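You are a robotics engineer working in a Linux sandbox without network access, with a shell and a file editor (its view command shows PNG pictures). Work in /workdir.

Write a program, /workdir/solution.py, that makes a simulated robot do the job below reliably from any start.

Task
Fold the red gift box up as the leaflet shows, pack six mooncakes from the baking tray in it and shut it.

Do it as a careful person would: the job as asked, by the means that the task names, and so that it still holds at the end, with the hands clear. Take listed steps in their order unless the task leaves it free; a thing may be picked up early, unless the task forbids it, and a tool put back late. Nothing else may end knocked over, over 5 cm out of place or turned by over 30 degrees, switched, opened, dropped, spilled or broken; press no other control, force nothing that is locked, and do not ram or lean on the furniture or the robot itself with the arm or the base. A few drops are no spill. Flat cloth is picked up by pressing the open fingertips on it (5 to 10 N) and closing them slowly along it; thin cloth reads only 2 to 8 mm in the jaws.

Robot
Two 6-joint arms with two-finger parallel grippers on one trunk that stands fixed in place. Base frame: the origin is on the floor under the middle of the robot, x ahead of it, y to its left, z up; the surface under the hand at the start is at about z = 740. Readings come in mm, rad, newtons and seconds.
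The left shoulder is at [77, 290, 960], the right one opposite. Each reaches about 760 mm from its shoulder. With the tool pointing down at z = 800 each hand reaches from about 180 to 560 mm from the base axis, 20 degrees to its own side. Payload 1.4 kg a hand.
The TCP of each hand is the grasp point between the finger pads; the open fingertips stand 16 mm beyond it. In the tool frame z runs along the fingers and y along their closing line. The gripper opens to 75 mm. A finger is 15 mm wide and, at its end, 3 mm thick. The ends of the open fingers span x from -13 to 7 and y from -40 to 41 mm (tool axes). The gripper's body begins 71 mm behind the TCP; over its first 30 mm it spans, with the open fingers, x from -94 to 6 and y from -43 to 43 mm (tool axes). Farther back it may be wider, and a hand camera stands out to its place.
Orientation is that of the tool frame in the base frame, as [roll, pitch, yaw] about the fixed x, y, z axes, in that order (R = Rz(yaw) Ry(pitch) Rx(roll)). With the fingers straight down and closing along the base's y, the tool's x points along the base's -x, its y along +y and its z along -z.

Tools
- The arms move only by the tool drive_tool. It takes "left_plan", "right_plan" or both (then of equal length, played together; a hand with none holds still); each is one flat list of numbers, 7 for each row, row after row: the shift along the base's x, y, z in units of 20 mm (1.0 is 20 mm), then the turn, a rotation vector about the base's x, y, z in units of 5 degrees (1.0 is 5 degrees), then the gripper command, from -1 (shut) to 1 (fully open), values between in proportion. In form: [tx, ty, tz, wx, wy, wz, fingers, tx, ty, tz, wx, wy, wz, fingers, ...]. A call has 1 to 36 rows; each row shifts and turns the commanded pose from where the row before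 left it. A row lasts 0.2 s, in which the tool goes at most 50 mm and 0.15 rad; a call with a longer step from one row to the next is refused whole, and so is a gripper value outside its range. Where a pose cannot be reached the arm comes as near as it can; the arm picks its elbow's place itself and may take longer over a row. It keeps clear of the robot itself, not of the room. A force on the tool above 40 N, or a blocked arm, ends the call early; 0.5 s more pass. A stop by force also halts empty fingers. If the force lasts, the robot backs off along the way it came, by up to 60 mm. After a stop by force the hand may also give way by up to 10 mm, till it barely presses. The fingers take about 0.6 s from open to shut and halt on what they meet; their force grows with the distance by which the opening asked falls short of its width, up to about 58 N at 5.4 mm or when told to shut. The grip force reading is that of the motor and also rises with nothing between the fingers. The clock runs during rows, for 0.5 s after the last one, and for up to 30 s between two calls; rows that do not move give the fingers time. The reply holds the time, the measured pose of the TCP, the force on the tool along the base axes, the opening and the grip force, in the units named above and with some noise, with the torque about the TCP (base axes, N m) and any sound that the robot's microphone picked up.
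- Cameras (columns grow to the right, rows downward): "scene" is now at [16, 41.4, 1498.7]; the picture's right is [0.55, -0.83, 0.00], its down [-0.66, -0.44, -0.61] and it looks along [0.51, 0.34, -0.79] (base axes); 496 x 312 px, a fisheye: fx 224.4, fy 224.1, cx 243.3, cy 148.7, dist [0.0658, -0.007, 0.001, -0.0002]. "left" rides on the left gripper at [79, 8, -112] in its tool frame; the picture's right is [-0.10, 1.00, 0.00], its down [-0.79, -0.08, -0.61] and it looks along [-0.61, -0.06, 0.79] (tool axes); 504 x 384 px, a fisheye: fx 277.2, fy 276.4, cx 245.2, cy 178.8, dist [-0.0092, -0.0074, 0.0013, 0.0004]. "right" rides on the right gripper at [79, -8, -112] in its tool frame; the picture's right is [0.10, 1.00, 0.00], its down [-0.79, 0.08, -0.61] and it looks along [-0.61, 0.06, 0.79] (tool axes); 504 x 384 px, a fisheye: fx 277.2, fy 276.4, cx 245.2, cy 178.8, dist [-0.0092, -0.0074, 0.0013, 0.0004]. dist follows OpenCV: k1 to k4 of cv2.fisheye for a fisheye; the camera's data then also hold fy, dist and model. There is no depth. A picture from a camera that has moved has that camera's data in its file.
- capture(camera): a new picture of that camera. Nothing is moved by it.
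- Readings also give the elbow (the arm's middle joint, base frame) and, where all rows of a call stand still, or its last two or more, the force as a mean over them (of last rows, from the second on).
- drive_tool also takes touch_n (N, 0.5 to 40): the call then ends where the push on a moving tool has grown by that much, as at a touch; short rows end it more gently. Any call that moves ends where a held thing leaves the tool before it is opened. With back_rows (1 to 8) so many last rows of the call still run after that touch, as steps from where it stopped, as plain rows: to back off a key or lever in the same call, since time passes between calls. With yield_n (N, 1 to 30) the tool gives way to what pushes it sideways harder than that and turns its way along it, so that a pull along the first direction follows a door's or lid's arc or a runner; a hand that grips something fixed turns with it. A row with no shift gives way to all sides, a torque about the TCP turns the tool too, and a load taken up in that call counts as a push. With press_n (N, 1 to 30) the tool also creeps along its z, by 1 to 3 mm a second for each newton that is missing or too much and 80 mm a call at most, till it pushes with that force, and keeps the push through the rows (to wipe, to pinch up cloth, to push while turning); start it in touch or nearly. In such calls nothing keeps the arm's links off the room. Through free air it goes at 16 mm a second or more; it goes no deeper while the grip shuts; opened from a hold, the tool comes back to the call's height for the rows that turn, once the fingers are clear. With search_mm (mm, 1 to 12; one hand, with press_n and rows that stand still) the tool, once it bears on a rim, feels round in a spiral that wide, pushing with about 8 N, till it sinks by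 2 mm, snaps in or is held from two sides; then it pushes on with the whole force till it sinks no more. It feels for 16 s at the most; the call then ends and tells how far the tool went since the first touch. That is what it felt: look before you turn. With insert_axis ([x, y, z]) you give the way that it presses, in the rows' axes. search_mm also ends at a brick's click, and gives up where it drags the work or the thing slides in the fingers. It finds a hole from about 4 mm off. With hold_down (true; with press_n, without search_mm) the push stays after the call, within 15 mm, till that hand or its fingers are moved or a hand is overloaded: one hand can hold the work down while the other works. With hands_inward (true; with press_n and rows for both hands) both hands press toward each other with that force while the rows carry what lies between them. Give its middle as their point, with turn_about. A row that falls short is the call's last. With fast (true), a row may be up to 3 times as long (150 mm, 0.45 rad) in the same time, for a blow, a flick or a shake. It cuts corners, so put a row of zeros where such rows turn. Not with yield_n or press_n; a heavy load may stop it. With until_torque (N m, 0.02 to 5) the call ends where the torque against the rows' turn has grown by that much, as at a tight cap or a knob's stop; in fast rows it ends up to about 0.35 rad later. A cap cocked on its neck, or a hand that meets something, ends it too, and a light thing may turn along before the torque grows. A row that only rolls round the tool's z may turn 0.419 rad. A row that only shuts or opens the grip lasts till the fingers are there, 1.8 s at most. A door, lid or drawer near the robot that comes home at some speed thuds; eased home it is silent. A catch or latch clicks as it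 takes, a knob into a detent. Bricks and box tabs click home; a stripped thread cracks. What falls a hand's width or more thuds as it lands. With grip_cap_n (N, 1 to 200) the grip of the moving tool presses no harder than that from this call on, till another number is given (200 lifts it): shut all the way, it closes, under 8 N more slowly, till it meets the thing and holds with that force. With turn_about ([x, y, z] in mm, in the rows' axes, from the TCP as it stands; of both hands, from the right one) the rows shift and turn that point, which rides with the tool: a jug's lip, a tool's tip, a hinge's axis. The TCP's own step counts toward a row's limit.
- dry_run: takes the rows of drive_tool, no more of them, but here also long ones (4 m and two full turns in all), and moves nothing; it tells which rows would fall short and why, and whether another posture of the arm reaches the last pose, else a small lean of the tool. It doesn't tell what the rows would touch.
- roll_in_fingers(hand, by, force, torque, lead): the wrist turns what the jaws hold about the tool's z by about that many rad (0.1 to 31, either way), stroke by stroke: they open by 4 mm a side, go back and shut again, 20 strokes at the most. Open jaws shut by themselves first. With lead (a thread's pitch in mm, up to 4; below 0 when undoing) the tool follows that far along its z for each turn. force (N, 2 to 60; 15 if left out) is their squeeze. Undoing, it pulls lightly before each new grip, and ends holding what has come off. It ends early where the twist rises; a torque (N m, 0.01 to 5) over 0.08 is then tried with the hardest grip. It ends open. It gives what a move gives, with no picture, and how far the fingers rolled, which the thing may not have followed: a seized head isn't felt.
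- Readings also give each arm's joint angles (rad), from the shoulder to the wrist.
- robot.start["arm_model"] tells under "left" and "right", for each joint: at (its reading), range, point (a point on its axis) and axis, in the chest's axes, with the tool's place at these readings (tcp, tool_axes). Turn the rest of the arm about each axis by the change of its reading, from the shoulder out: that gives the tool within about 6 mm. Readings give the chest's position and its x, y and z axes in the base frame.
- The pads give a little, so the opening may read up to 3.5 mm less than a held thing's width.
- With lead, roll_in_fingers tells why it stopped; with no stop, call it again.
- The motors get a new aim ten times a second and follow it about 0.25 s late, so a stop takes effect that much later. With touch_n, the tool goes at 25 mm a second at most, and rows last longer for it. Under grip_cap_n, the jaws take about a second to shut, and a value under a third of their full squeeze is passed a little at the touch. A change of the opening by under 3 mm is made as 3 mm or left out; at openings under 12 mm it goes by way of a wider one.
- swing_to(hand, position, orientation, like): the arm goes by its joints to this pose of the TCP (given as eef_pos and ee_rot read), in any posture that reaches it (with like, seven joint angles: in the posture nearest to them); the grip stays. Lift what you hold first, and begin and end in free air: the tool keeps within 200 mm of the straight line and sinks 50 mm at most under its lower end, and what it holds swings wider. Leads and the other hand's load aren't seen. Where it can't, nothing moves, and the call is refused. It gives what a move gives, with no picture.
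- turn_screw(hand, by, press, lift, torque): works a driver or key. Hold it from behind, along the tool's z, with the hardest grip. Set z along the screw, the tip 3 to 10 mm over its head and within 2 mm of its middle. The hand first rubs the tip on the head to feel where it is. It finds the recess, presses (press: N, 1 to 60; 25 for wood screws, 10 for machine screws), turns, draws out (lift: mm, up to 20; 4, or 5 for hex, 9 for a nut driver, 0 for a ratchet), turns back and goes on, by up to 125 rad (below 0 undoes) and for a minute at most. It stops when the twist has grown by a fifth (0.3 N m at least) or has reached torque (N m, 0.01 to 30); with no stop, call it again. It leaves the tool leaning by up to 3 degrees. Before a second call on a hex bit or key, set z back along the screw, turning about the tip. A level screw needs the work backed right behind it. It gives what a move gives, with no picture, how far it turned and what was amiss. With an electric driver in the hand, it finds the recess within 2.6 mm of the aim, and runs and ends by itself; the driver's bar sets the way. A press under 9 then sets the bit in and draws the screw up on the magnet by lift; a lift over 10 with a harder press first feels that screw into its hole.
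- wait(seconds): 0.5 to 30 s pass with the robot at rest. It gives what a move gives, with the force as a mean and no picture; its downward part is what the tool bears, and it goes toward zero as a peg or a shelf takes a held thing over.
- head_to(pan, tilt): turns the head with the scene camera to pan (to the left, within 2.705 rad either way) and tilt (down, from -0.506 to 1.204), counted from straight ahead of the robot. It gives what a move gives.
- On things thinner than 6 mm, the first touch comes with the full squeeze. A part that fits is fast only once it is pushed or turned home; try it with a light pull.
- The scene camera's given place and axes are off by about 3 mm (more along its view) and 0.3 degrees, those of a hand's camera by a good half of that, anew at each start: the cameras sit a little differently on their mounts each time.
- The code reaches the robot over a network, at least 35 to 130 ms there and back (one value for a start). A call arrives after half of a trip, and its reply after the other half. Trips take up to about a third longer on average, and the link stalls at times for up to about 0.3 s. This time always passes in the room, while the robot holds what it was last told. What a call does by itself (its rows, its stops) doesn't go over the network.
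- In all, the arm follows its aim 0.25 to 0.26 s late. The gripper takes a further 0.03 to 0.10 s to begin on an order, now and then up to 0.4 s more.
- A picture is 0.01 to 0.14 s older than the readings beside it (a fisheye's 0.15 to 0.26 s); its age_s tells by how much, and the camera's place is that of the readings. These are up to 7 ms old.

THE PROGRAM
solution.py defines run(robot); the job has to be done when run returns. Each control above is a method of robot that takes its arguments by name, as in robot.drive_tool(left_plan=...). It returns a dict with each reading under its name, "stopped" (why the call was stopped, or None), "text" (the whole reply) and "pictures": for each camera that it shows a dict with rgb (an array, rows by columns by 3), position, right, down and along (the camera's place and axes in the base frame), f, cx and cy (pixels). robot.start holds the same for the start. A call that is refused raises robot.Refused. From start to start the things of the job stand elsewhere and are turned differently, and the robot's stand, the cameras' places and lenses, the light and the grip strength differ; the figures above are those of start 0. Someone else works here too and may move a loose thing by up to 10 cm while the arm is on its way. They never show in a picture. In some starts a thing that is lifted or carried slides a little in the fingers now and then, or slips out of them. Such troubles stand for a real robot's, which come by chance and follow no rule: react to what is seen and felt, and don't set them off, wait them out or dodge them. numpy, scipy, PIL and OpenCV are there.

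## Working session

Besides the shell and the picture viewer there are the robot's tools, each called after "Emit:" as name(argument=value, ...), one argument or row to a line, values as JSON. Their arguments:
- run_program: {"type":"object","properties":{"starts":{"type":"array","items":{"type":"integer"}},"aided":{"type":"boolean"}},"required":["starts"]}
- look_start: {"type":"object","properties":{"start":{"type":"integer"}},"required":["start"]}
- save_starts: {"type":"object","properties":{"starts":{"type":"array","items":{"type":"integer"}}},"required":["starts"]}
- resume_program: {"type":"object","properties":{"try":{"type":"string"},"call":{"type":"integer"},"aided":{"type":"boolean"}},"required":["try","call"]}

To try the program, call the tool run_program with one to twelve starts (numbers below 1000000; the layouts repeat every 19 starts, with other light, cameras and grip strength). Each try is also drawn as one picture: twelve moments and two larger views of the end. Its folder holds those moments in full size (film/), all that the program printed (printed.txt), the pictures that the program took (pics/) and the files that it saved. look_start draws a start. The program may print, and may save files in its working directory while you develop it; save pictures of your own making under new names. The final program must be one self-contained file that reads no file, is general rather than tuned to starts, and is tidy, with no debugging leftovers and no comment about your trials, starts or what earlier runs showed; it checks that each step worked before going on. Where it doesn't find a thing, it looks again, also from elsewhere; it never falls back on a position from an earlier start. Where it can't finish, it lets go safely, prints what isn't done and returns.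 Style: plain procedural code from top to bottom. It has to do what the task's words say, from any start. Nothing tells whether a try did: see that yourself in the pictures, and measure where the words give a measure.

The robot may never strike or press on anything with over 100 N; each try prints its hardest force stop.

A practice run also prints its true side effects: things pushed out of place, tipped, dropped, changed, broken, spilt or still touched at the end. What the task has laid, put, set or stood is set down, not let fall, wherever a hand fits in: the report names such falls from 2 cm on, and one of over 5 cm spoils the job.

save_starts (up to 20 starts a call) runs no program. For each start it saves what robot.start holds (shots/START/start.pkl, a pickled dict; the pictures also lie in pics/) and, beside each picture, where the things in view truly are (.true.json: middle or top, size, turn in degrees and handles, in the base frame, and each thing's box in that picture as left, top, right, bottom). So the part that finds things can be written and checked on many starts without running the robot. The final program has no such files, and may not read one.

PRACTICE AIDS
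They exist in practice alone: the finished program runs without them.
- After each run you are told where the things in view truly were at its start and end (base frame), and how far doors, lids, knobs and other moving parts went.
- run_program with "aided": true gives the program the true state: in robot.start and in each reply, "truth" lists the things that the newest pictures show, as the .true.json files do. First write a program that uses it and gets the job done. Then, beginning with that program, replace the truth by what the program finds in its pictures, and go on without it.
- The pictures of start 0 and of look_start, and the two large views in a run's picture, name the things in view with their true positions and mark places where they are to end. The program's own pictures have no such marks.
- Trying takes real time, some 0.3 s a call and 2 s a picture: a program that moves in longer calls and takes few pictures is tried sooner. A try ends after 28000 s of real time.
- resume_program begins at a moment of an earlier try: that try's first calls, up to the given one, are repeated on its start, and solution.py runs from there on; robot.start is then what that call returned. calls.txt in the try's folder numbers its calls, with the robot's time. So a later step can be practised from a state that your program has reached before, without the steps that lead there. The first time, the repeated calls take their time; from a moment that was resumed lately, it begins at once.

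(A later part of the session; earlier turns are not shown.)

```bash
cd /workdir/src; cat p5_plan.py p6_strokes.py
```

```text
# ---------------------------------------------------------------- planning

def hand_spheres():
    """The shut gripper as spheres in the tool frame: centre, radius, and the finger (1, -1, 0) each belongs to."""
    spheres = []
    for z, count in ((15, 2), (9, 2), (2, 3), (-5, 3), (-13, 3), (-23, 4), (-35, 4), (-50, 4)):
        r = np.interp(z, (-50, -13, 15), (11, 3.5, 1))
        for x in np.linspace(np.interp(z, (-50, -13, 15), (-62, -28, -6)) + r, 6 - r, count):
            spheres += [(x, s * r, z, r, s) for s in (1, -1)]
    spheres += [(x, y, -78, 17, 0) for x in (-79, -56, -32, -9) for y in (-28, 0, 28)]
    spheres += [(x, y, z, 5, 0) for x in (-90, 2) for y in (-39, 39) for z in (-67, -90)]
    spheres += [(-44, 0, -125, 38, 0), (81, 0, -117, 28, 0), (45, 0, -122, 14, 0), (15, 0, -127, 12, 0)]
    spheres = np.array(spheres, float)
    return spheres[:, :3], spheres[:, 3], spheres[:, 4]


HAND_CENTRES, HAND_RADII, FINGER = hand_spheres()
RADII = np.r_[HAND_RADII, 38, 37, 35, 42, [47.0] * 12]
FINGER_ENDS = 34
ROOM_WANTED, ROOM_NEEDED = 14.0, 2.0
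HELD = ("table", *[name for name in PANELS if "ear" not in name])


def block(place, size, cylinder=False):
    """An obstacle: the inverse of its middle's pose, half its size, and whether it is round."""
    return inverse(place), np.array(size) / 2, cylinder


def cake_block(foot, width):
    return block(pose(place=foot + CAKE_HEIGHT / 2 * Z), (width, width, CAKE_HEIGHT), True)


BODY = [block(pose(place=(29, 0, 850)), (300, 900, 24)), block(pose(place=(0, 0, 1000)), (200, 160, 1400))]
PANEL_BLOCKS = [(pose(place=(*(p.outline.min(0) + p.outline.max(0)) / 2, CARD / 2)), (*np.ptp(p.outline, axis=0), CARD))
                for p in PANELS.values()]


def box_blocks(angles):
    """The panels and the packed cakes as obstacles, with these changes to the box as it is believed."""
    key = (*np.round(shape_with(angles), 1), *S.packed)
    if key not in S.blocks:
        places = placed_panels(key[BOX], key[BENDS])
        S.blocks[key] = [block(place @ middle, size) for place, (middle, size) in zip(places, PANEL_BLOCKS)]
        S.blocks[key] += [cake_block(carry(places[0], (*spot, CARD)), CAKE_WIDTH - 4) for spot in S.packed]
    return S.blocks[key]


def arm_spheres(hand, tools, gaps):
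    """For each tool pose, the centres of the spheres that make up gripper and arm; the upper arm's come last."""
    arm = S.arm[hand]
    q = np.radians(joints_for(arm, tools))[:, :, None]
    local = HAND_CENTRES + np.multiply.outer(np.broadcast_to(gaps, len(tools)), FINGER / 2)[..., None] * Y
    gripper = local @ tools[:, :3, :3].transpose(0, 2, 1) + tools[:, None, :3, 3]
    out = np.cos(q[:, 0]) * X - arm.side * np.sin(q[:, 0]) * Y
    pitch = q[:, 1:4].sum(1)
    wrist = tools[:, :3, 3] - HAND * tools[:, :3, 2] - HAND_SIDE * tools[:, :3, 0]
    cuff = wrist - WRIST * (np.sin(pitch) * out + np.cos(pitch) * Z)
    shoulder = arm.base + SHOULDER * out
    elbow = shoulder + UPPER_ARM * (np.sin(q[:, 1]) * out + np.cos(q[:, 1]) * Z)
    crank = elbow + CRANK * (np.sin(q[:, 1] + q[:, 2]) * Z - np.cos(q[:, 1] + q[:, 2]) * out)
    outward = np.sin(pitch) * Z - np.cos(pitch) * out
    motor = [wrist + 69 * outward, 0.3 * wrist + 0.7 * cuff + 37 * outward]
    links = [motor, np.linspace(wrist, cuff, 3)[:2], np.linspace(cuff, crank, 6), np.linspace(elbow, shoulder, 6)]
    return np.concatenate([gripper, np.concatenate(links).transpose(1, 0, 2)], 1)


def distances(centres, blocks, radii=RADII):
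    """From each sphere, by default those of an arm, to each obstacle."""
    places, halves, cylinders = (np.array(a) for a in zip(*blocks))
    local = (centres @ places[:, :3, :3].reshape(-1, 3).T).reshape(*centres.shape[:-1], len(blocks), 3) + places[:, :3, 3]
    local[..., cylinders, :2] = np.linalg.norm(local[..., cylinders, :2], axis=-1, keepdims=True) * (1, 0)
    return np.linalg.norm(np.maximum(np.abs(local) - halves, 0), axis=-1) - radii[:, None]


def apart(first, second, radii=(RADII, RADII)):
    """The least distance between two sets of spheres, for each pose."""
    square = (first ** 2).sum(-1)[..., None] + (second ** 2).sum(-1)[..., None, :] - 2 * first @ np.swapaxes(second, -1, -2)
    return (np.sqrt(np.maximum(square, 0)) - radii[0][:, None] - radii[1]).min((-2, -1))


def room_from_robot(centres):
    """How far an arm stays from the robot's body, and its gripper from its own upper arm."""
    count = len(HAND_RADII)
    return np.minimum(distances(centres, BODY)[:, :-3].min((1, 2)), apart(centres[:, :count], centres[:, -6:], (HAND_RADII, RADII[-6:])))


def room_from_things(centres, angles, touched):
    """How far an arm stays from the table and all on it.  The fingers' ends are free to touch the named things."""
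    names = ["table", *PANELS, *["packed cake"] * len(S.packed), *S.things]
    blocks = [block(pose(place=(0, 0, TABLE - 500)), (4000, 4000, 1000)), *box_blocks(angles), *S.things.values()]
    gaps = distances(centres, blocks)
    near = [name in touched for name in names]
    gaps[..., :FINGER_ENDS, near] = np.inf
    gaps[..., :np.count_nonzero(FINGER), near] += 8
    return gaps.min((1, 2))


def cramped(changes):
    """A penalty for the box, with these changes, touching the things round it or leaving the table."""
    shape = shape_with(changes)
    places = placed_panels(shape[BOX], shape[BENDS])
    if any(cv2.pointPolygonTest(S.table, tuple(corner[:2]), False) < 0 for corner in carry(places[0], CUBE * (60, 75, 0))):
        return np.inf
    points = rim_points(places)
    things = [thing for name, thing in S.things.items() if name not in S.cakes or not in_box(S.cakes[name])]
    return np.maximum(1 - distances(points, BODY + things, np.zeros(1)).min(1) / 10, 0).sum()


def hits_robot(crease, top):
    """A penalty for the box coming near the robot's body as it tips up about a crease."""
    shapes = [shape_with(tipped(crease, angle)) for angle in np.linspace(0, top, 4)[1:]]
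    room = min(distances(rim_points(placed_panels(shape[BOX], shape[BENDS])), BODY, np.zeros(1)).min() for shape in shapes)
    return np.inf if room < 8 else 2 * max(20 - room, 0)


def in_box(foot):
    return np.all(np.abs(carry(inverse(box_pose()), foot)[:2]) < (70, 95))


def note_table(*points):
    """All that is known of the table is that it reaches wherever things have lain."""
    S.table = cv2.convexHull(np.vstack([S.table.reshape(-1, 2), np.vstack(points)[:, :2]]).astype(np.float32))


def under_things():
    """Points of the table under the flat blank and the things round it."""
    return [rim_points(placed_panels(S.mean[BOX], S.mean[BENDS]))] + [carry(inverse(place), 0.9 * half * CUBE) for place, half, _ in S.things.values()]


def arm_now(hand):
    """An arm's spheres where it is, and where it is told to be."""
    return [arm_spheres(hand, tool[None], S.now[hand + "_finger_gap"]) for tool in (tool_pose(hand), S.aim[hand])]


def review(hand, path, touched):
    """Rate a path: its penalty for tight spots, and the arm's spheres along it, as they are and as they are aimed."""
    arm = S.arm[hand]
    q = joints_for(arm, np.array([p.tool for p in path]))
    spare = slack(arm, q).min()
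    if spare < 5 or np.abs(np.diff(q, axis=0)).max() > 60:
        return None
    room, real = np.inf, []
    for last, point in zip(path[:1] + path, path):
        step = difference(point.tool, last.tool)
        shares = np.linspace(1, 0, int(np.linalg.norm(step * (1, 1, 1, 2, 2, 2)) / 16) + 1, endpoint=False)
        real.append(arm_spheres(hand, np.array([nudged(last.tool, t * step) for t in shares]), point.width))
        room = min(room, room_from_things(real[-1][:None if point.angles == last.angles else 1], point.angles, touched).min())
        if room < ROOM_NEEDED:
            return None
    real = np.concatenate(real)
    aims = np.array([aim_for(hand, joints, 0, p.push) for joints, p in zip(q, path)])
    aimed = arm_spheres(hand, aims, [p.width for p in path])
    spare = min(spare, slack(arm, joints_for(arm, aims)).min() + 3.5)
    room = min(room, room_from_robot(real).min() - 5, room_from_robot(aimed).min() - 8)
    if spare < 5 or room < ROOM_NEEDED:
        return None
    return SimpleNamespace(penalty=1.5 * max(ROOM_WANTED - room, 0) + max(14 - spare, 0), spheres=(real, aimed), path=path)


def crowding(first, second):
    """The penalty for two arms coming close, each given as it is and as it is aimed.  Each refusal asks for more room."""
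    room = min(apart(a, b).min() for a, b in zip(first, second)) - 18 * S.refusals
    return np.inf if room < 8 else max(25 - room, 0)


def other(hand):
    return HANDS[1 - HANDS.index(hand)]


def choose(choices, touched, holds=None, held_things=HELD):
    """The best of the choices (cost, function that gives a path), for either hand.  With holds, choices of the same
    kind for the other hand, also the best hold that leaves room for it.  Returns cost, hand, stroke and hold.
    After setbacks, other choices than the best get their chance."""
    S.blocks, best, held = {}, (np.inf, None, None, None), {}
    holds = holds and sorted(holds, key=lambda choice: choice[0])
    resting = {hand: [arm_spheres(hand, RESTS[hand][None], 75)] * 2 for hand in HANDS}
    chance = np.random.default_rng(S.setbacks)
    choices = [(cost + chance.uniform(0, 8 * max(S.setbacks - 1, 0)), stroke) for cost, stroke in choices]
    for cost, stroke in sorted(choices, key=lambda choice: choice[0]):
        if cost >= best[0] - 4:
            break
        path = stroke()
        for hand in HANDS:
            work = review(hand, path, touched)
            if work and not holds:
                best = min(best, (cost + work.penalty + crowding(work.spheres, resting[other(hand)]), hand, stroke, None), key=lambda b: b[0])
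            for i, (hold_cost, hold) in enumerate(holds if work and holds else ()):
                total = cost + work.penalty + hold_cost
                if total >= best[0] - 2:
                    break
                if (hand, i) not in held:
                    held[hand, i] = review(other(hand), hold(), held_things)
                if held[hand, i] and total + held[hand, i].penalty < best[0]:
                    pressing = [spheres[-1:] for spheres in held[hand, i].spheres]
                    total += held[hand, i].penalty + crowding(work.spheres, pressing)
                    if total < best[0] and all(room_from_things(pressing[0], p.angles, held_things) > 4 for p in path):
                        best = (total, hand, stroke, hold)
    return best


LEANS = [(0, 0)] + [(lean, way) for lean in (10, 20, 30, 40, 50) for way in np.arange(0, 360, 600 / lean)]
ROTATIONS = np.array([turn(turn(Z, way)[0], lean) @ turn(Z, spin) @ DOWN for lean, way in LEANS for spin in range(0, 360, 20)])
TURNS = np.degrees(np.arccos(np.clip((np.einsum("aij,bij->ab", ROTATIONS, ROTATIONS) - 1) / 2, -1, 1)))
JOINT_WEIGHTS = np.array([1, 1, 1, 0.5, 0.5, 0.4])


def fitting(hand, point, touched):
    """Of a waypoint's many orientations, those that a hand can take: their index, own cost, cost of tightness,
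    the gripper's middle and the weighted joint angles."""
    q = joints_for(S.arm[hand], point.tool)
    spare, own = slack(S.arm[hand], q), point.cost + (1 + point.tool[:, 2, 2]) * 25
    index = np.flatnonzero((spare > 7) & (own < 45))
    centres = arm_spheres(hand, point.tool[index], point.width)
    room = np.minimum(room_from_things(centres, point.angles, touched), room_from_robot(centres) - 12)
    tight = np.maximum(ROOM_WANTED - room, 0) ** 2 / 2 + np.maximum(16 - spare[index], 0) ** 2 / 3
    facts = index, own[index], tight, centres[:, :len(HAND_RADII)].mean(1), q[index] * JOINT_WEIGHTS
    return [fact[room > ROOM_NEEDED + 1] for fact in facts]


def steered(stroke, touched):
    """Choices for a stroke that may take another orientation at each waypoint: for either hand the cheapest sequence
    of orientations, found by dynamic programming, and such as keep the hand more to its own side."""
    points, choices = stroke(repeat(ROTATIONS)), []
    whim = (ROTATIONS * np.random.default_rng(S.setbacks).normal(size=(3, 3))).sum((1, 2)) * 3 * max(S.setbacks - 1, 0)
    for hand in HANDS:
        side, stages = S.arm[hand].side * Y, [fitting(hand, point, touched) for point in points]
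        for aside in (0 * X, side, side + X, side - X) if all(len(stage[0]) for stage in stages) else ():
            total, trail, last, joints = np.zeros(len(stages[0][0])), [], stages[0][0], stages[0][4]
            for index, own, tight, middle, q in stages:
                ways = total[:, None] + np.where(TURNS[np.ix_(last, index)] < 27, (cdist(joints, q) / 5) ** 2, np.inf)
                total, last, joints = ways.min(0) + own + whim[index] + tight - 0.5 * middle @ aside, index, q
                trail.append(ways.argmin(0))
            pick, rots, cost = total.argmin(), [], 0
            for (index, own, *_), back in zip(stages[::-1], trail[::-1]):
                rots, cost, pick = [ROTATIONS[index[pick]]] + rots, cost + own[pick] / len(stages), back[pick]
            if np.isfinite(total.min()):
                choices.append((cost, partial(stroke, rots)))
    return choices


def route(hand, tool, gap):
    """Waypoints through free air from where the hand is to a pose: straight by the joints, or by a detour."""
    arm, neighbour = S.arm[hand], arm_now(other(hand))
    start, end = joints_for(arm, tool_pose(hand)), joints_for(arm, tool)

    def room(q):
        centres = arm_spheres(hand, np.array([chain(arm, joints)[0] for joints in q]), max(gap, S.gap[hand]))
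        return np.min([room_from_things(centres, {}, ()), room_from_robot(centres), *(apart(centres, n) - 5 for n in neighbour)])
    needed = min(25, room([start, end]) - 3)
    chance = np.random.default_rng(0)
    for spread in np.linspace(0, 40, 300):
        vias = np.linspace(start, end, 4) + spread * np.outer((0, 1, 1, 0), chance.normal(size=6) - 0.6 * np.eye(6)[1])
        q = np.vstack([np.linspace(a, b, int(np.abs((b - a) * JOINT_WEIGHTS).max() / 3) + 2)[1:] for a, b in zip(vias, vias[1:])])
        if slack(arm, q).min() > min(3, slack(arm, start) - 1) and room(q) > needed:
            return [step_to(chain(arm, joints)[0], gap, speed=220) for joints in q[::-1][::3][::-1]]
    raise Interrupted(f"the {hand} hand finds no free way")


def travel(hand, tool, gap):
    S.holding.discard(hand)
    if not go(hand, *route(hand, tool, gap), step_to(tool, gap), grip_cap_n=200):
        raise Interrupted(f"the {hand} hand was stopped on its way")


def press_to(hand, point, fix):
    """Go to a waypoint whose force is only a guess.  The force and the aim are corrected, in fix, until the fingertip
    neither lags nor strays.  Tells whether it has come near."""
    way = unit(point.push)
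    for _ in range(3):
        if not go(hand, step_to(shifted(point.tool, fix.offset), point.gap, fix.gain * point.push, point.speed, point.angles)):
            return False
        pushing, idle = (carry(aim_for(hand, read_joints(hand), 0, share * fix.gain * point.push), TIP * Z) for share in (1, 0))
< truncated lines 274-565 >
..., rot):
    """Slide down astride the rolled wall, and squeeze it."""
    path = [on_box(rot, TIP * Z, np.array([-66.5, v, z]), 27, -11 * Z, speed=40, angles={**LOCKED, "inner": 60}) for z in (30, 12)]
    path[-1].then = squeeze_home
    return path


def press_path(v, rot):
    """Draw the double wall's tabs into their slots, and press on its top so that they sit deep."""
    def at(z, gap, down=0, **more):
        return on_box(rot, TIP * Z, np.array([-73, v, z]), gap, -down * Z, angles=LOCKED, **more)
    path = [at(100, 40), at(23, 26, speed=60, then=draw_tabs_in), at(68, 26, then=partial(set_opening, gap=4))]
    return path + [at(54, 4, speed=30), at(54, 4, 20, speed=50, then=partial(keep_still, seconds=0.5)), at(54, 4), at(85, 4)]


def squeeze_home(hand):
    """Squeeze the double wall, off the floor, until its two layers meet; between squeezes the fingers slide deeper."""
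    goal, last = S.goal[hand], np.inf
    for more in (3, 6, 9, 9, 9):
        if tip_in_box(hand)[2] < 15:
            go(hand, step_to(shifted(goal.tool, 2 * Z), speed=60))
        squeeze(hand)
        gap = S.now[hand + "_finger_gap"]
        if gap < 10.5 or 13.5 > gap > last - 0.7:
            box_may_have_moved(5)
            learn(lambda: tip_in_box(hand)[0] + 73, 1.5)
            return draw_tabs_in(hand)
        last = gap
        set_opening(hand, gap + 9)
        go(hand, step_to(goal.tool, push=goal.push - more * Z, speed=60))
    return False


def draw_tabs_in(hand):
    """Squeeze the double wall so that its tabs stand over their slots, then ease the grip and slide down it."""
    if S.clicks < 2:
        if not (squeeze(hand) and squeeze(hand, 13)):
            return False
        low = shifted(tool_pose(hand), (8 - tip_in_box(hand)[2]) * Z)
        if not go(hand, step_to(low, 0, -24 * Z, speed=50), step_to(low, 0, speed=60)):
            return False
    return set_opening(hand, 24)


def set_opening(hand, gap):
    S.holding.discard(hand)
    return send({hand: [(S.aim[hand], gap)] * 3}, grip_cap_n=200)


def squeeze(hand, force=200):
    """Shut the fingers with this force where the hand is."""
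    shut = send({hand: [(S.aim[hand], 0)] * 7}, grip_cap_n=force)
    S.holding.add(hand)
    return shut


def pinch(hand, force=200):
    """Shut the fingers on a panel, and tell whether nothing thicker is between them."""
    return squeeze(hand, force) and S.now[hand + "_finger_gap"] < 16


def twist_path(crease, panel, spot, rot, course, hold, opening, slip=0):
    """Pinch a panel at a spot and carry it through a course of a crease's angles, then back to where it will rest.
    rot is the tool's orientation as it would be on the flat blank.  With slip, the pinch is light, and the panel makes
    that share of its turn between the fingers."""
    grasp, rest = pose(rot, np.r_[spot, CARD / 2] - TIP * rot[:, 2]), max(0.55 * (course[-1] - 12), bends()[crease])
    axis = (box_pose() @ panel_at(crease, {}))[:3, :3] @ PANELS[crease].axis

    def at(angle, gap, back=0, **more):
        tool = nudged(box_pose() @ panel_at(panel, {crease: angle}) @ grasp, np.r_[0, 0, 0, -slip * (angle - course[0]) * axis])
        return step_to(shifted(tool, -back * tool[:3, 2]), gap, angles={crease: angle}, **more)
    path = [at(course[0], opening, 70), at(course[0], opening, speed=70, then=partial(pinch, force=9 if slip else 200))]
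    path += [at(angle, 0) for angle in course[1:]]
    path[-1].then = partial(keep_still, seconds=hold)
    return path + [at(angle, 0) for angle in np.linspace(course[-1], rest, 6)[1:]] + [at(rest, 30), at(rest, 30, 60)]


def at_place(place):
    """The changes that put the box at an x, y and yaw."""
    return dict(zip(("x", "y", "yaw"), place))


def on_the_way(target, share):
    return at_place(box_place() * (1 - share) + share * np.array(target))


def drag_path(rot, way):
    """Slide the flat blank along a way, with both open fingertips pressing on its floor.  They slip as they go."""
    start = box_pose() @ pose(rot, CARD * Z - rot @ lowest_corner(rot, 0))
    friction = 3.5 * unit(way)

    def at(share, up=0, push=(0, 0, 0), **more):
        changes = on_the_way(box_place() + way, share)
        return step_to(shifted(start, (1.4 * share - 0.2) * way + up * Z), 70, push, angles=changes, **more)
    path = [at(0, 95), at(0, 10), at(0, speed=30), at(0, 0, -3 * Z, speed=12), at(0, 0, -9 * Z, speed=60)]
    path += [at(share, 0, friction - 9 * Z, speed=60) for share in (0.25, 0.5, 0.75, 1)]
    return path + [at(1, 0, -9 * Z), at(1, speed=60), at(1, 20, speed=60), at(1, 95)]


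BLANK_MIDDLE, BLANK_RADIUS = 55 * X, 145


def shoved(rim, inward, angle):
    """How the flat blank moves as a push on its rim turns it: about a point beyond its middle."""
    return about(BLANK_MIDDLE + BLANK_RADIUS ** 2 / np.cross(rim - BLANK_MIDDLE, inward)[2] * np.cross(Z, inward), Z, angle)


def shoved_place(rim, inward, angle):
    return np.r_[(box_pose() @ shoved(rim, inward, angle))[:2, 3], box_place()[2] + angle]


def shove_path(rim, inward, rot, angle):
    """Turn the flat blank: the shut fingers slide along the table and push its cut edge."""
    def at(share, away=2, up=0, down=0, along=0, **more):
        motion = shoved(rim, inward, share * angle)
        return on_box(motion[:3, :3] @ rot, lowest_corner(rot, 0), carry(motion, rim - away * inward) + up * Z, 0,
                      along * motion[:3, :3] @ inward - down * Z, angles=at_place(shoved_place(rim, inward, share * angle)), **more)
    path = [at(0, 9, 80), at(0, 9, 9, speed=100), at(0, 9, -1, speed=25), at(0, 9, down=5, speed=40)]
    path += [at(share, down=5, along=3, speed=50) for share in np.linspace(0, 1, 5)]
    return path + [at(1, down=5), at(1, 3, speed=60), at(1, 9, 10, speed=60), at(1, 9, 80)]


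def shift_path(wall, spot, rot, target):
    """Slide the box to another pose (x, y, yaw), pinching a standing wall at this spot; rot is the tool's in the wall's frame."""
    grasp = panel_at(wall, {}) @ pose(rot, np.r_[spot, CARD / 2] - TIP * rot[:, 2])

    def at(share, gap, back=0, **more):
        changes = on_the_way(target, share)
        return step_to(box_pose(shape_with(changes)[BOX]) @ grasp @ pose(place=-back * Z), gap, angles=changes, **more)
    path = [at(0, 44, 90), at(0, 44, speed=70, then=partial(pinch, force=15))]
    return path + [at(share, 0, speed=60) for share in (0.25, 0.5, 0.75, 1)] + [at(1, 44), at(1, 44, 80)]


CAKE_GRIP = 2.0      # N that hold a cake without a dent
SLOTS, WAYSIDE = [(-26, 57), (34, 57), (-26, -57), (34, 0), (34, -57), (-26, 0)], (18, 0)


def over_cake(rot, foot, gap, up=0, **more):
    """A waypoint with the fingers round a cake that stands on this point (base frame), or so far above that."""
    tool = np.tile(np.eye(4), (*rot.shape[:-2], 1, 1))
    tool[..., :3, :3], tool[..., :3, 3] = rot, foot + (15 + up) * Z - 10 * rot[..., 2]
    return step_to(tool, gap, **more)


def cake_path(name, slot, first, second):
    """Take a cake with the first orientation and set it into a slot of the box with the second."""
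    start, end = S.cakes[name], carry(box_pose(), (*slot, CARD))
    swing, way, carried = to_rotvec(second @ first.T), np.linalg.norm(end - start), partial(over_cake, gap=None, held=CAKE_WIDTH)
    path = [over_cake(first, start, 72, 75), over_cake(first, start, 66, 32, speed=80, then=settle),
            over_cake(first, start, 66, speed=50, then=take_cake), carried(first, start, up=38, speed=70)]
    for t in np.linspace(0, 1, 7)[1:]:
        foot = start + t * (end - start)
        outside = np.max(np.abs(carry(inverse(box_pose()), foot)[:2]) - (80, 103))
        path.append(carried(from_rotvec(t * swing) @ first, foot, up=38 if outside > 35 + way / 6 else 64, speed=130))
    return path + [carried(second, end, up=60), carried(second, end, up=30, speed=60), carried(second, end, speed=35, then=release_cake),
                   over_cake(second, end, 55, 30, speed=60, held=0), over_cake(second, end, 55, 80)]


def take_cake(hand):
    """Close gently on a cake, and tell whether it is between the fingers."""
    if set_opening(hand, 54) and squeeze(hand, CAKE_GRIP) and holds_cake(hand):
        return True
    open_gently(hand, 62)
    return False


def holds_cake(hand):
    return hand in S.holding and 40 < S.now[hand + "_finger_gap"] < 52


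def open_gently(hand, gap):
    """Open the fingers, keeping the limit on their force until they are open."""
    S.holding.discard(hand)
    return send({hand: [(S.aim[hand], gap)] * 5})


def release_cake(hand):
    settle(hand)
    return holds_cake(hand) and open_gently(hand, 55)


PROPPED = 60      # the lid's angle at which the back wall is propped


def handed_over(start):
    """The lid's angle at which one hand takes it from the other."""
    return max(34, start[1] + 8)


def swing_path(v, start, rots):
    """Hook the flap, or the lid itself if that stands steep, and pull the back wall upright and the lid over.
    The last two waypoints let go."""
    rots, (back, lid, flap) = iter(rots), start
    panel, rim, overlap = ("flap", (311, v), 16) if back + lid + flap < 125 else ("lid", (270, v), 28)

    def at(crease, angles, share=1, away=0, up=0, **more):
        rot, angles = next(rots), dict(zip(("back", "lid", "flap"), angles))
        tip, push = contact(crease, panel, angles, rim, -X, rot, overlap)
        cost = (np.maximum(overhang(rot, panel_at(panel, angles)[:3, 2]) + 3, 0) / (1.8 if angles["lid"] > 25 else 7)) ** 2
        return on_box(rot, TIP * Z, tip - away * unit(push * (1, 1, 0.2)) + up * Z, 0, share * push, angles=angles, cost=cost, **more)
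    path = [at("back", start, 0, 14, up, speed=speed) for up, speed in ((70, 140), (35, 140), (0, 70))]
    path += [at("back", (back + t * (90 - back), lid + 6 * t, flap + 8 * t), t, speed=70, guessed=t > 0) for t in np.linspace(0, 1, 6)]
    path += [at("lid", (90, angle, flap + 8), speed=70, guessed=True) for angle in np.linspace(lid + 6, handed_over(start), 3)[1:]]
    return path + [at("lid", (90, handed_over(start) + 4, flap + 8), 0, up=up) for up in (22, 50)]


def reopen_path(v, start, rots):
    """Push on the flap from within till the back wall and the lid lie flat, which takes most of the set out of the lid's crease."""
    rots, (back, lid, _) = iter(rots), start

    def at(back, lid, share=1, away=0, up=0, down=0, **more):
        rot, angles = next(rots), {"back": back, "lid": lid}
        tip, push = contact("lid", "flap", angles, (311, v), -X, rot, 22, face=-1)
        return on_box(rot, TIP * Z, tip - away * unit(push * (1, 1, 0.2)) + up * Z, 0, share * push - down * Z, angles=angles, **more)
    path = [at(back, lid, 0, 18, up, speed=speed) for up, speed in ((70, 140), (35, 140), (0, 70))]
    path += [at(back * (1 - t), lid * (1 - t / 2), t, speed=70) for t in np.linspace(0, 1, 7)]
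    path += [at(0, lid / 4, speed=70), at(0, 0, down=3, speed=70, then=partial(keep_still, seconds=8))]
    return path + [at(angle, angle, 0, speed=70) for angle in (0, 12, 24)] + [at(24, 24, 0, 18, up) for up in (35, 70)]


def tuck_path(v, rot, start):
    """Take the lid over with one finger on the flap and lower it.  With the back wall propped, after the sixth waypoint,
    push the flap in till it lies flat on that finger's pad, and lower it behind the front wall.  The other finger then
    presses the lid home."""
    finger, spot, rest = -np.sign(rot[0, 1]), np.array([294, v, 0]), start[2]

    def at(lid, flap, lean, bend=0.16, hold=1.3, by=(0, 0, 0), **more):
        angles, leaning, gap = {"back": 90, "lid": lid, "flap": flap}, turn(Y, -lean) @ rot, np.interp(lean, (10, 28), (75, 34))
        place = carry(panel_at("flap", angles), spot)
        arms = [lever(name, angles, place) for name in ("lid", "flap")]
        push = np.linalg.solve([*arms, Y], [hold * moment("lid"), bend * moment("flap"), 0])
        return on_box(leaning, lowest_corner(leaning, finger * gap / 2), place + by, gap, push, angles=angles, **more)

    def on_top(z, down=0, lid=90, **more):
        angles, leaning = {"back": 90, "lid": lid, "flap": 92}, turn(Y, -4) @ rot
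        return on_box(leaning, lowest_corner(leaning, -finger * 37.5), np.array([-40, v, z]), 75, -down * Z, angles=angles, speed=50, **more)
    first = np.clip(bends()["lid"], handed_over(start), PROPPED - 4)
    path = [at(first, rest + 8, 28, 0, 0, (0, 0, up), speed=speed) for up, speed in ((55, 140), (15, 90))]
    path += [at(lid, rest + 8, lean, speed=60, guessed=True) for lid, lean in zip(np.linspace(first + 4, PROPPED, 4), (28, 20, 10, 2))]
    path += [at(62, max(80, rest + 15), 0, 1, speed=30), at(64, 100, 0, 1.4, speed=30), at(67, 113, 0, 1.7, speed=30, then=flap_is_in)]
    path += [at(72, 111, 3, 1.4, speed=40), at(78, 110, 8, 1.2, speed=40, then=sink), at(78, 110, 4, 0, 0, (-17, 0, 8), speed=40)]
    return path + [on_top(79, 0, 78), on_top(52, 5), on_top(52, 9, then=partial(keep_still, seconds=4)), on_top(52), on_top(100)]


def flap_is_in(hand):
    """Whether the finger has neither stuck short of the place where the flap hangs straight down, nor slipped over the lid."""
    return bool(abs(tip_error(hand, S.goal[hand]) @ box_pose()[:3, 0] - 3) < 16)


def sink(hand):
    """Lower the hand till it is as low as it was sent."""
    goal = S.goal[hand]
    for _ in range(3):
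        high = tip_error(hand, goal)[2]
        if high > 2 and not go(hand, step_to(shifted(S.goal[hand].tool, -min(high, 10) * Z), push=goal.push, speed=40)):
            return False
    return bool(tip_error(hand, goal)[2] < 9)


def pat_path(v, rot):
    """Press the shut lid down near its front edge."""
    def at(z, down=0, **more):
        return on_box(rot, lowest_corner(rot, 0), np.array([-55, v, z]), 0, -down * Z, angles={"back": 90, "lid": 90}, **more)

    def lid_is_down(hand):
        keep_still(hand, 3)
        return bool(tip_in_box(hand)[2] < 60)
    return [at(135), at(80), at(52, speed=30), at(52, 8, speed=40, then=lid_is_down), at(52), at(115, speed=60)]


def prop_path(v, rot, rest):
    """Stand the shut fingers firmly on the table, so that the flank of one touches the back wall's top from behind."""
    rise = rot[:, 2] * 48 / rot[2, 2]
    place = np.array([90 - rise[0], v - rise[1] + 20 * rot[1, 0], 0])

    def at(back, z, push=(0, 0, 0), **more):
        return on_box(rot, lowest_corner(rot, 0), place + (back, 0, z), 0, push, angles={"back": 90, "lid": PROPPED, "flap": rest + 8}, **more)
    return [at(30, 75), at(12, 25), at(4, 10, speed=60), at(0, 4, speed=30), at(0, 0, speed=30),
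            at(0, 0, -3 * Z, speed=12), at(0, 0, -20 * Z, speed=60)]


def props(v, rest):
    """Ways to prop the back wall."""
    return [((lean / 6) ** 2 + (roll / 10) ** 2, partial(prop_path, v, turn(Y, -lean) @ turn(X, roll) @ pointing(-Z, flip * X), rest))
            for lean in (0, -8, 6) for roll in range(-30, 31, 10) for flip in (1, -1)]
```

```bash
cd /workdir/src; sed -n 232,296p p5_plan.py; sed -n 1,230p p6_strokes.py
```

```text
                total, last, joints = ways.min(0) + own + whim[index] + tight - 0.5 * middle @ aside, index, q
                trail.append(ways.argmin(0))
            pick, rots, cost = total.argmin(), [], 0
            for (index, own, *_), back in zip(stages[::-1], trail[::-1]):
                rots, cost, pick = [ROTATIONS[index[pick]]] + rots, cost + own[pick] / len(stages), back[pick]
            if np.isfinite(total.min()):
                choices.append((cost, partial(stroke, rots)))
    return choices


def route(hand, tool, gap):
    """Waypoints through free air from where the hand is to a pose: straight by the joints, or by a detour."""
    arm, neighbour = S.arm[hand], arm_now(other(hand))
    start, end = joints_for(arm, tool_pose(hand)), joints_for(arm, tool)

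    def room(q):
        centres = arm_spheres(hand, np.array([chain(arm, joints)[0] for joints in q]), max(gap, S.gap[hand]))
        return np.min([room_from_things(centres, {}, ()), room_from_robot(centres), *(apart(centres, n) - 5 for n in neighbour)])
    needed = min(25, room([start, end]) - 3)
    chance = np.random.default_rng(0)
    for spread in np.linspace(0, 40, 300):
        vias = np.linspace(start, end, 4) + spread * np.outer((0, 1, 1, 0), chance.normal(size=6) - 0.6 * np.eye(6)[1])
        q = np.vstack([np.linspace(a, b, int(np.abs((b - a) * JOINT_WEIGHTS).max() / 3) + 2)[1:] for a, b in zip(vias, vias[1:])])
        if slack(arm, q).min() > min(3, slack(arm, start) - 1) and room(q) > needed:
            return [step_to(chain(arm, joints)[0], gap, speed=220) for joints in q[::-1][::3][::-1]]
    raise Interrupted(f"the {hand} hand finds no free way")


def travel(hand, tool, gap):
    S.holding.discard(hand)
    if not go(hand, *route(hand, tool, gap), step_to(tool, gap), grip_cap_n=200):
        raise Interrupted(f"the {hand} hand was stopped on its way")


def press_to(hand, point, fix):
    """Go to a waypoint whose force is only a guess.  The force and the aim are corrected, in fix, until the fingertip
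    neither lags nor strays.  Tells whether it has come near."""
    way = unit(point.push)
    for _ in range(3):
        if not go(hand, step_to(shifted(point.tool, fix.offset), point.gap, fix.gain * point.push, point.speed, point.angles)):
            return False
        pushing, idle = (carry(aim_for(hand, read_joints(hand), 0, share * fix.gain * point.push), TIP * Z) for share in (1, 0))
        error = tip_error(hand, point)
        ahead, astray = error @ way, error - (error @ way) * way
        fix.gain = np.clip(fix.gain * np.clip(1 - 0.8 * ahead / max((pushing - idle) @ way, 6), 0.7, 1.35), 0.4, 1.8)
        fix.offset = np.clip(fix.offset - (fix.offset @ way) * way - 0.6 * astray, -9, 9)
        if ahead > -4.5 and np.linalg.norm(astray) < 7:
            break
    return ahead > -20


def follow(hand, path):
    """Run along a path and do what its waypoints ask for on arrival.  Where that tells more of the box's place, the
    rest of the path goes with it.  Tells whether all of it was done."""
    fix, batch, origin = SimpleNamespace(gain=0.85, offset=np.zeros(3)), [], inverse(box_pose())
    for point, after in zip(path, path[1:] + [None]):
        point = SimpleNamespace(**{**vars(point), "tool": box_pose() @ origin @ point.tool})
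        batch.append(point)
        if S.stepwise == 1 and not (point.then or point.guessed) and len(path) > 5: point.then = lambda hand: True  #D
        if point.then or point.guessed or not after or after.guessed:
            arrived = press_to(hand, point, fix) if point.guessed else go(hand, *batch)
            if not arrived or (point.then and point.then(hand) is False):
                return False
            batch = []
    return True

# ---------------------------------------------------------------- strokes

RESTS = {"left": pose(turn(Z, 25) @ DOWN, (280, 410, 1000)), "right": pose(turn(Z, -5) @ DOWN, (300, -320, 1000))}
SIDES = {"left": 1, "right": -1}
STIFFNESS = 1.1      # N mm that it takes to fold 1 mm of crease
CREASE_LENGTHS = {"side": 147, "ear": 46, "front": 203, "top": 198, "inner": 198, "back": 203, "lid": 194, "flap": 184, "wing": 131}


def moment(crease):
    return STIFFNESS * CREASE_LENGTHS[crease.split()[-1]]


def pointing(along, closing):
    """The tool's orientation with its fingers along one direction, closing as nearly as can be along another."""
    z = unit(along)
    x = unit(np.cross(closing, z))
    return np.column_stack([x, np.cross(z, x), z])


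def on_box(rot, point, place, gap, push=(0, 0, 0), **more):
    """A waypoint given in the box frame: this point of the tool is to be at that place.  rot may be an array of them."""
    box, tool = box_pose(), np.tile(np.eye(4), (*rot.shape[:-2], 1, 1))
    tool[..., :3, :3], tool[..., :3, 3] = rot, place - rot @ point
    return step_to(box @ tool, gap, np.array(push, float) @ box[:3, :3].T, **more)


def backed_off(point, by, speed=140):
    """A waypoint in free air, shifted from another."""
    return step_to(shifted(point.tool, by), point.gap, speed=speed, angles=point.angles)


def lowest_corner(rot, y):
    """The point of a fingertip's edge, this far from the tool's middle, that is nearest to the table."""
    return np.array([-6 * np.clip(8 * rot[2, 0], -1, 1), y, TIP])


def panel_at(panel, angles):
    return panel_poses({**bends(), **angles})[panel]


def lever(crease, angles, place):
    """How a place of the box moves as a crease bends, in mm for each rad."""
    frame = panel_at(crease, angles)
    return np.cross(frame[:3, :3] @ PANELS[crease].axis, place - carry(frame, PANELS[crease].pivot))


def hold_path(spot, rot, force, brace, flattened):
    """Press a panel onto the table with the shut fingers, which may flatten some creases."""
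    def at(z, push=(0, 0, 0), **more):
        return on_box(rot, lowest_corner(rot, 0), np.r_[spot, z], 0, push, angles=flattened, **more)
    return [at(100), at(12, speed=60 if flattened else 100), at(CARD, speed=30), at(CARD, -3 * Z, speed=12),
            at(CARD, -force * Z, speed=60), at(CARD, np.r_[brace, -force], speed=60)]


FLOOR_SPOTS = [(u, v) for u in (-42, 0, 42) for v in (-66, 0, 66)]


def holds(force, best, brace=(0, 0), spots=FLOOR_SPOTS, **flattened):
    """Ways to hold the box down, near the best spot if there is room."""
    leans = [(0, 0)] + [(lean, way) for lean in (14, 28, 40) for way in range(0, 360, 45)]
    return [(np.hypot(u - best[0], v - best[1]) / 12 + (lean / 12) ** 2,
             partial(hold_path, (u, v), turn(turn(Z, way)[0], lean) @ turn(Z, spin) @ DOWN, force, brace, flattened))
            for u, v in spots for lean, way in leans for spin in range(0, 360, 45)]


def in_wall(wall, spot):
    """The middle of an upright wall's thickness at a spot of the blank.  The front wall is double."""
    return carry(panel_at(wall, {wall: 90}), np.r_[spot, CARD / 2 + 3.5 * (wall == "front")])


def wall_grips(walls, pitches):
    """Ways to pinch one of these upright walls from above: cost, wall, spot and the tool's orientation."""
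    grips = []
    for wall in walls:
        s = SIDES.get(wall.split()[0], 0)
        spots, across = ([(u, s * 118) for u in (-35, -10, 15, 35)], Y) if s else ([(-94, v) for v in (-60, -20, 20, 60)], X)
        grips += [((pitch / 18) ** 2, wall, spot, turn(across, pitch) @ pointing(-Z, flip * across)) for spot in spots for pitch in pitches for flip in (1, -1)]
    return grips


def standing_walls():
    angles = bends()
    return [name + " side" for name in SIDES if angles[name + " side"] > 60] + ["front"] * int(angles["front"] > 78)


def clamp_path(wall, spot, rot, force):
    """Pinch a standing wall, which sets it upright, and press the box onto the table by it."""
    place = in_wall(wall, spot)

    def at(gap, back=0, push=(0, 0, 0), **more):
        return on_box(rot, (TIP + back) * Z, place, gap, push, **more)
    return [at(50, 85), at(50, speed=70, then=pinch), at(0), at(0, 0, -force * Z, speed=60, angles={wall: 90})]


def clamps(force):
    """Ways to hold the box by a wall; best by one that leans outward."""
    return [(cost + np.clip(bends()[wall] - 74, 0, 10), partial(clamp_path, wall, spot, rot, force))
            for cost, wall, spot, rot in wall_grips(standing_walls(), range(-36, 37, 12))]


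def lift_path(u, rot):
    """Start the left side's crease: the pad of one finger slides along the table against the blank's right rim and
    takes it up by friction, so that the blank tilts about the crease."""
    gap, grip, top, rest, down, hinge = 34, 7, 40, 10, -6 * Z, PANELS["left side"]
    pad, rim = lowest_corner(rot, -np.sign(rot[1, 1]) * gap / 2), np.array([u, -151.2, 0])
    pull = 1.8 * moment("left side") / (hinge.pivot - rim)[1]

    def at(place, push=(0, 0, 0), along=0, **more):
        return on_box(turn(X, -along) @ rot, pad, place, gap, push, **more)

    def raised(angle, share):
        bend = about(hinge.pivot, X, -angle)
        push = bend[:3, :3] @ (0, grip, share * pull)
        return at(carry(bend, rim), push, 0.85 * max(angle - 8, 0), speed=40 + 1.5 * angle, angles=tipped("left side", angle))
    outside = rim - 6 * Y
    path = [at(outside + 70 * Z), at(outside + 9 * Z, speed=100), at(outside - Z, speed=25),
            at(outside, down, speed=40, then=partial(rests_on, level=0)),
            at(rim, down + 3 * Y, speed=25), at(rim, down + (grip + 1) * Y, speed=40)]
    path += [raised(angle, min(angle / 10, 1)) for angle in (0, 3, 8, 16, 24, 32, top)]
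    path[-1].then = partial(keep_still, seconds=1)
    path += [raised(angle, 0) for angle in np.linspace(top, rest, 4)[1:]]
    loose = backed_off(path[-1], -14 * box_pose()[:3, 1], 40)
    return path + [loose, backed_off(loose, 60 * Z)]


def tipped(crease, angle, raised=0):
    """What changes when the box tips up about a crease whose panel stays on the table."""
    hinge = PANELS[crease]
    middle = carry(box_pose() @ about(hinge.pivot, hinge.axis, -angle), np.zeros(3)) + raised * Z
    return {crease: angle, **dict(zip(("roll", "pitch", "x", "y", "z"), (*(-angle * hinge.axis[:2]), *middle)))}


def tilt_path(crease, wall, spot, rot, top, held=False):
    """Start a crease with the table's help: pinch a side wall hard and tip the box up about the crease.  If the
    crease's panel is held down, the hand need not make the whole turn."""
    hinge, place, rest = PANELS[crease], in_wall(wall, spot), 11 * held

    def at(angle, gap, back=0, **more):
        bend, raised = about(hinge.pivot, hinge.axis, -angle), 0 if held else min(angle / 4, 5)
        changes, leaning = {**tipped(crease, angle, raised), wall: 90}, turn(hinge.axis, -angle * (0.7 if held else 1))
        return on_box(leaning @ rot, (TIP + back) * Z, carry(bend, place) + raised * Z, gap, angles=changes, **more)
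    path = [at(0, 44, 90), at(0, 44, speed=70, then=pinch)]
    path += [at(angle, 0, speed=70) for angle in np.linspace(0, top, 6)[1:]]
    path[-1].then = partial(keep_still, seconds=3)
    path += [at(angle, 0, speed=70) for angle in np.linspace(top, rest, 5)[1:]]
    path += [at(rest, 44), at(rest, 44, 75)]
    path[-1].angles = {crease: 0.55 * (top - 20)}
    return path


def contact(crease, panel, angles, rim, inward, rot, overlap, finger=0, face=1):
    """Where a fingertip must be to bear on a panel's outer face (inner: face -1), reaching over a place of its rim, and the
    force that bends the crease from there.  A finger that stands steeper than the panel bears on the rim with its flank."""
    def part(vectors, direction, least):
        return np.maximum(vectors @ direction, least)[..., None]
    frame = panel_at(panel, angles)
    edge, normal, across, along = carry(frame, np.r_[rim, 0]), face * frame[:3, 2], frame[:3, :3] @ inward, rot[..., 2]
    steep = part(along, -normal, 0)
    way = np.where(steep, along, across)
    tip = edge + way * np.minimum(overlap / np.hypot(steep, part(way, across, 0.4)), (edge[2] - 1.5) / part(way, -Z, 0.01))
    press = unit(normal * part(along, across, 0.05) + across * steep)
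    used = FINGER * finger >= abs(finger) if finger else FINGER != 0
    points = (HAND_CENTRES[used] - TIP * Z) @ np.swapaxes(rot, -1, -2) + (tip - edge)[..., None, :]
    depths = [(points @ d + HAND_RADII[used]) / part(press, d, 0.01) for d in (normal, across)]
    tip = tip - press * np.minimum(*depths).max(-1, keepdims=True)
    push = unit(press + 0.35 * normal)
    arm = face * (lever(crease, angles, np.where(steep, edge, tip)) * push).sum(-1, keepdims=True)
    return tip, push * np.minimum(moment(crease) / np.maximum(arm, 1), 9)


def overhang(rot, normal):
    """By how much the shut fingers, 29 mm up, stand out beyond their tips in a direction."""
    reach = (normal @ rot) @ HAND_CENTRES.T + HAND_RADII
    return reach[..., HAND_CENTRES[:, 2] == -13].max(-1) - reach[..., HAND_CENTRES[:, 2] == 15].max(-1)


def sweep_path(crease, rim, inward, pushes, by_tip, fixed, rots):
    """Fold a crease by pushing its panel with the shut fingers, then let it spring back.  Each push is given by how far
    the fingers reach over the rim, early and late, the angles that it goes to and springs back to, its number of steps, and the seconds
    that it is held.  Each waypoint has its own orientation.  by_tip asks that the fingers' flanks stay off the rim."""
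    rots, start, path = iter(rots), bends()[crease], []

    def at(angle, share=1, away=0, up=0, **more):
        rot, angles = next(rots), {**fixed, crease: angle}
        tip, push = contact(crease, crease, angles, rim, inward, rot, np.interp(angle, (15, 60), overlap))
        tip = tip - away * unit(push * (1, 1, 0.2))
        tip[..., 2] = np.maximum(tip[..., 2], 1 + 6 * abs(rot[..., 2, 0])) + up
        normal = panel_at(crease, angles)[:3, 2]
        askew = np.degrees(np.maximum(np.arccos(np.clip(unit(push) @ normal, -1, 1)), 0.85 * np.arcsin(np.clip(overhang(rot, normal) / 36, 0, 1))))
        cost = np.max(share) * (np.maximum(overhang(rot, normal) + 3, 0) / 1.8 if by_tip else askew / 10) ** 2
        return on_box(rot, TIP * Z, tip, 0, share * push, angles=angles, cost=cost, **more)
    for overlap, top, rest, steps, seconds in pushes:
        path += [at(start, 0, 13, up, speed=140) for up in (80, 45, 10) if not path]
        path += [at(start, 0, 13, speed=40, then=got_there), at(start, np.array([0.5, 0.5, 0]), speed=40)]
        path += [at(angle, speed=70, guessed=True) for angle in np.linspace(start, top, steps + 1)[1:]]
        path += [at(top, guessed=True, then=partial(keep_still, seconds=seconds))] if seconds else []
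        path += [at(angle, 0, speed=90) for angle in np.linspace(top, rest, steps // 2 + 1)[1:-1]] + [at(rest, 0, 13, speed=90)]
        start = rest
    return path + [at(start, 0, 13, up, speed=140) for up in (35, 70)]


def keep_still(hand, seconds):
    if seconds:
        act("wait", seconds=seconds)
        log('wait', tstr())  #D


LOCKED = {"front": 90, "top": 84, "inner": 96, "left side": 90, "right side": 90, "left front ear": 90, "right front ear": 90}


def lock_path(v, rot):
    """Raise the front wall and fold its top over with the leading finger, while the other comes to stand behind the
    wall.  Then roll the inner wall down over the ears and press the double wall home."""
    finger = np.sign(rot[0, 1])
    front, top, inner = start = [max(bends()[name], 0) for name in ("front", "top", "inner")]

    def at(front, top, inner, share=1, away=0, **more):
        angles, fold = {"front": front, "top": top, "inner": inner}, top + inner
        crease = "front" if front < 90 or top <= start[1] else "top"
        tip, push = contact(crease, "inner", angles, (-179, v), X, rot, np.interp(front, (25, 70), (24, 19)), finger)
        gap, upright = np.interp(fold, (15, 75), (14, 62)), np.interp(fold, (45, 75), (0, 2.5)) * X
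        return on_box(rot, np.array([0, finger * gap / 2, TIP]), tip - away * unit(push), gap, share * (push + upright), angles=angles, speed=60, **more)
    first = at(*start, 0, 14)
    path = [backed_off(first, -60 * first.tool[:3, 2]), first, at(*start, 0.4)]
    path += [at(angle, top, inner, guessed=True) for angle in np.linspace(front, 90, int(abs(90 - front) / 16) + 2)[1:]]
    path += [at(90, angle, inner, guessed=True) for angle in range(15, 76, 15) if angle > top + 5]
    path[-1].then = partial(roll_down, rot=rot)
    return path + slide_path(v, rot) + press_path(v, rot)[1:]
```

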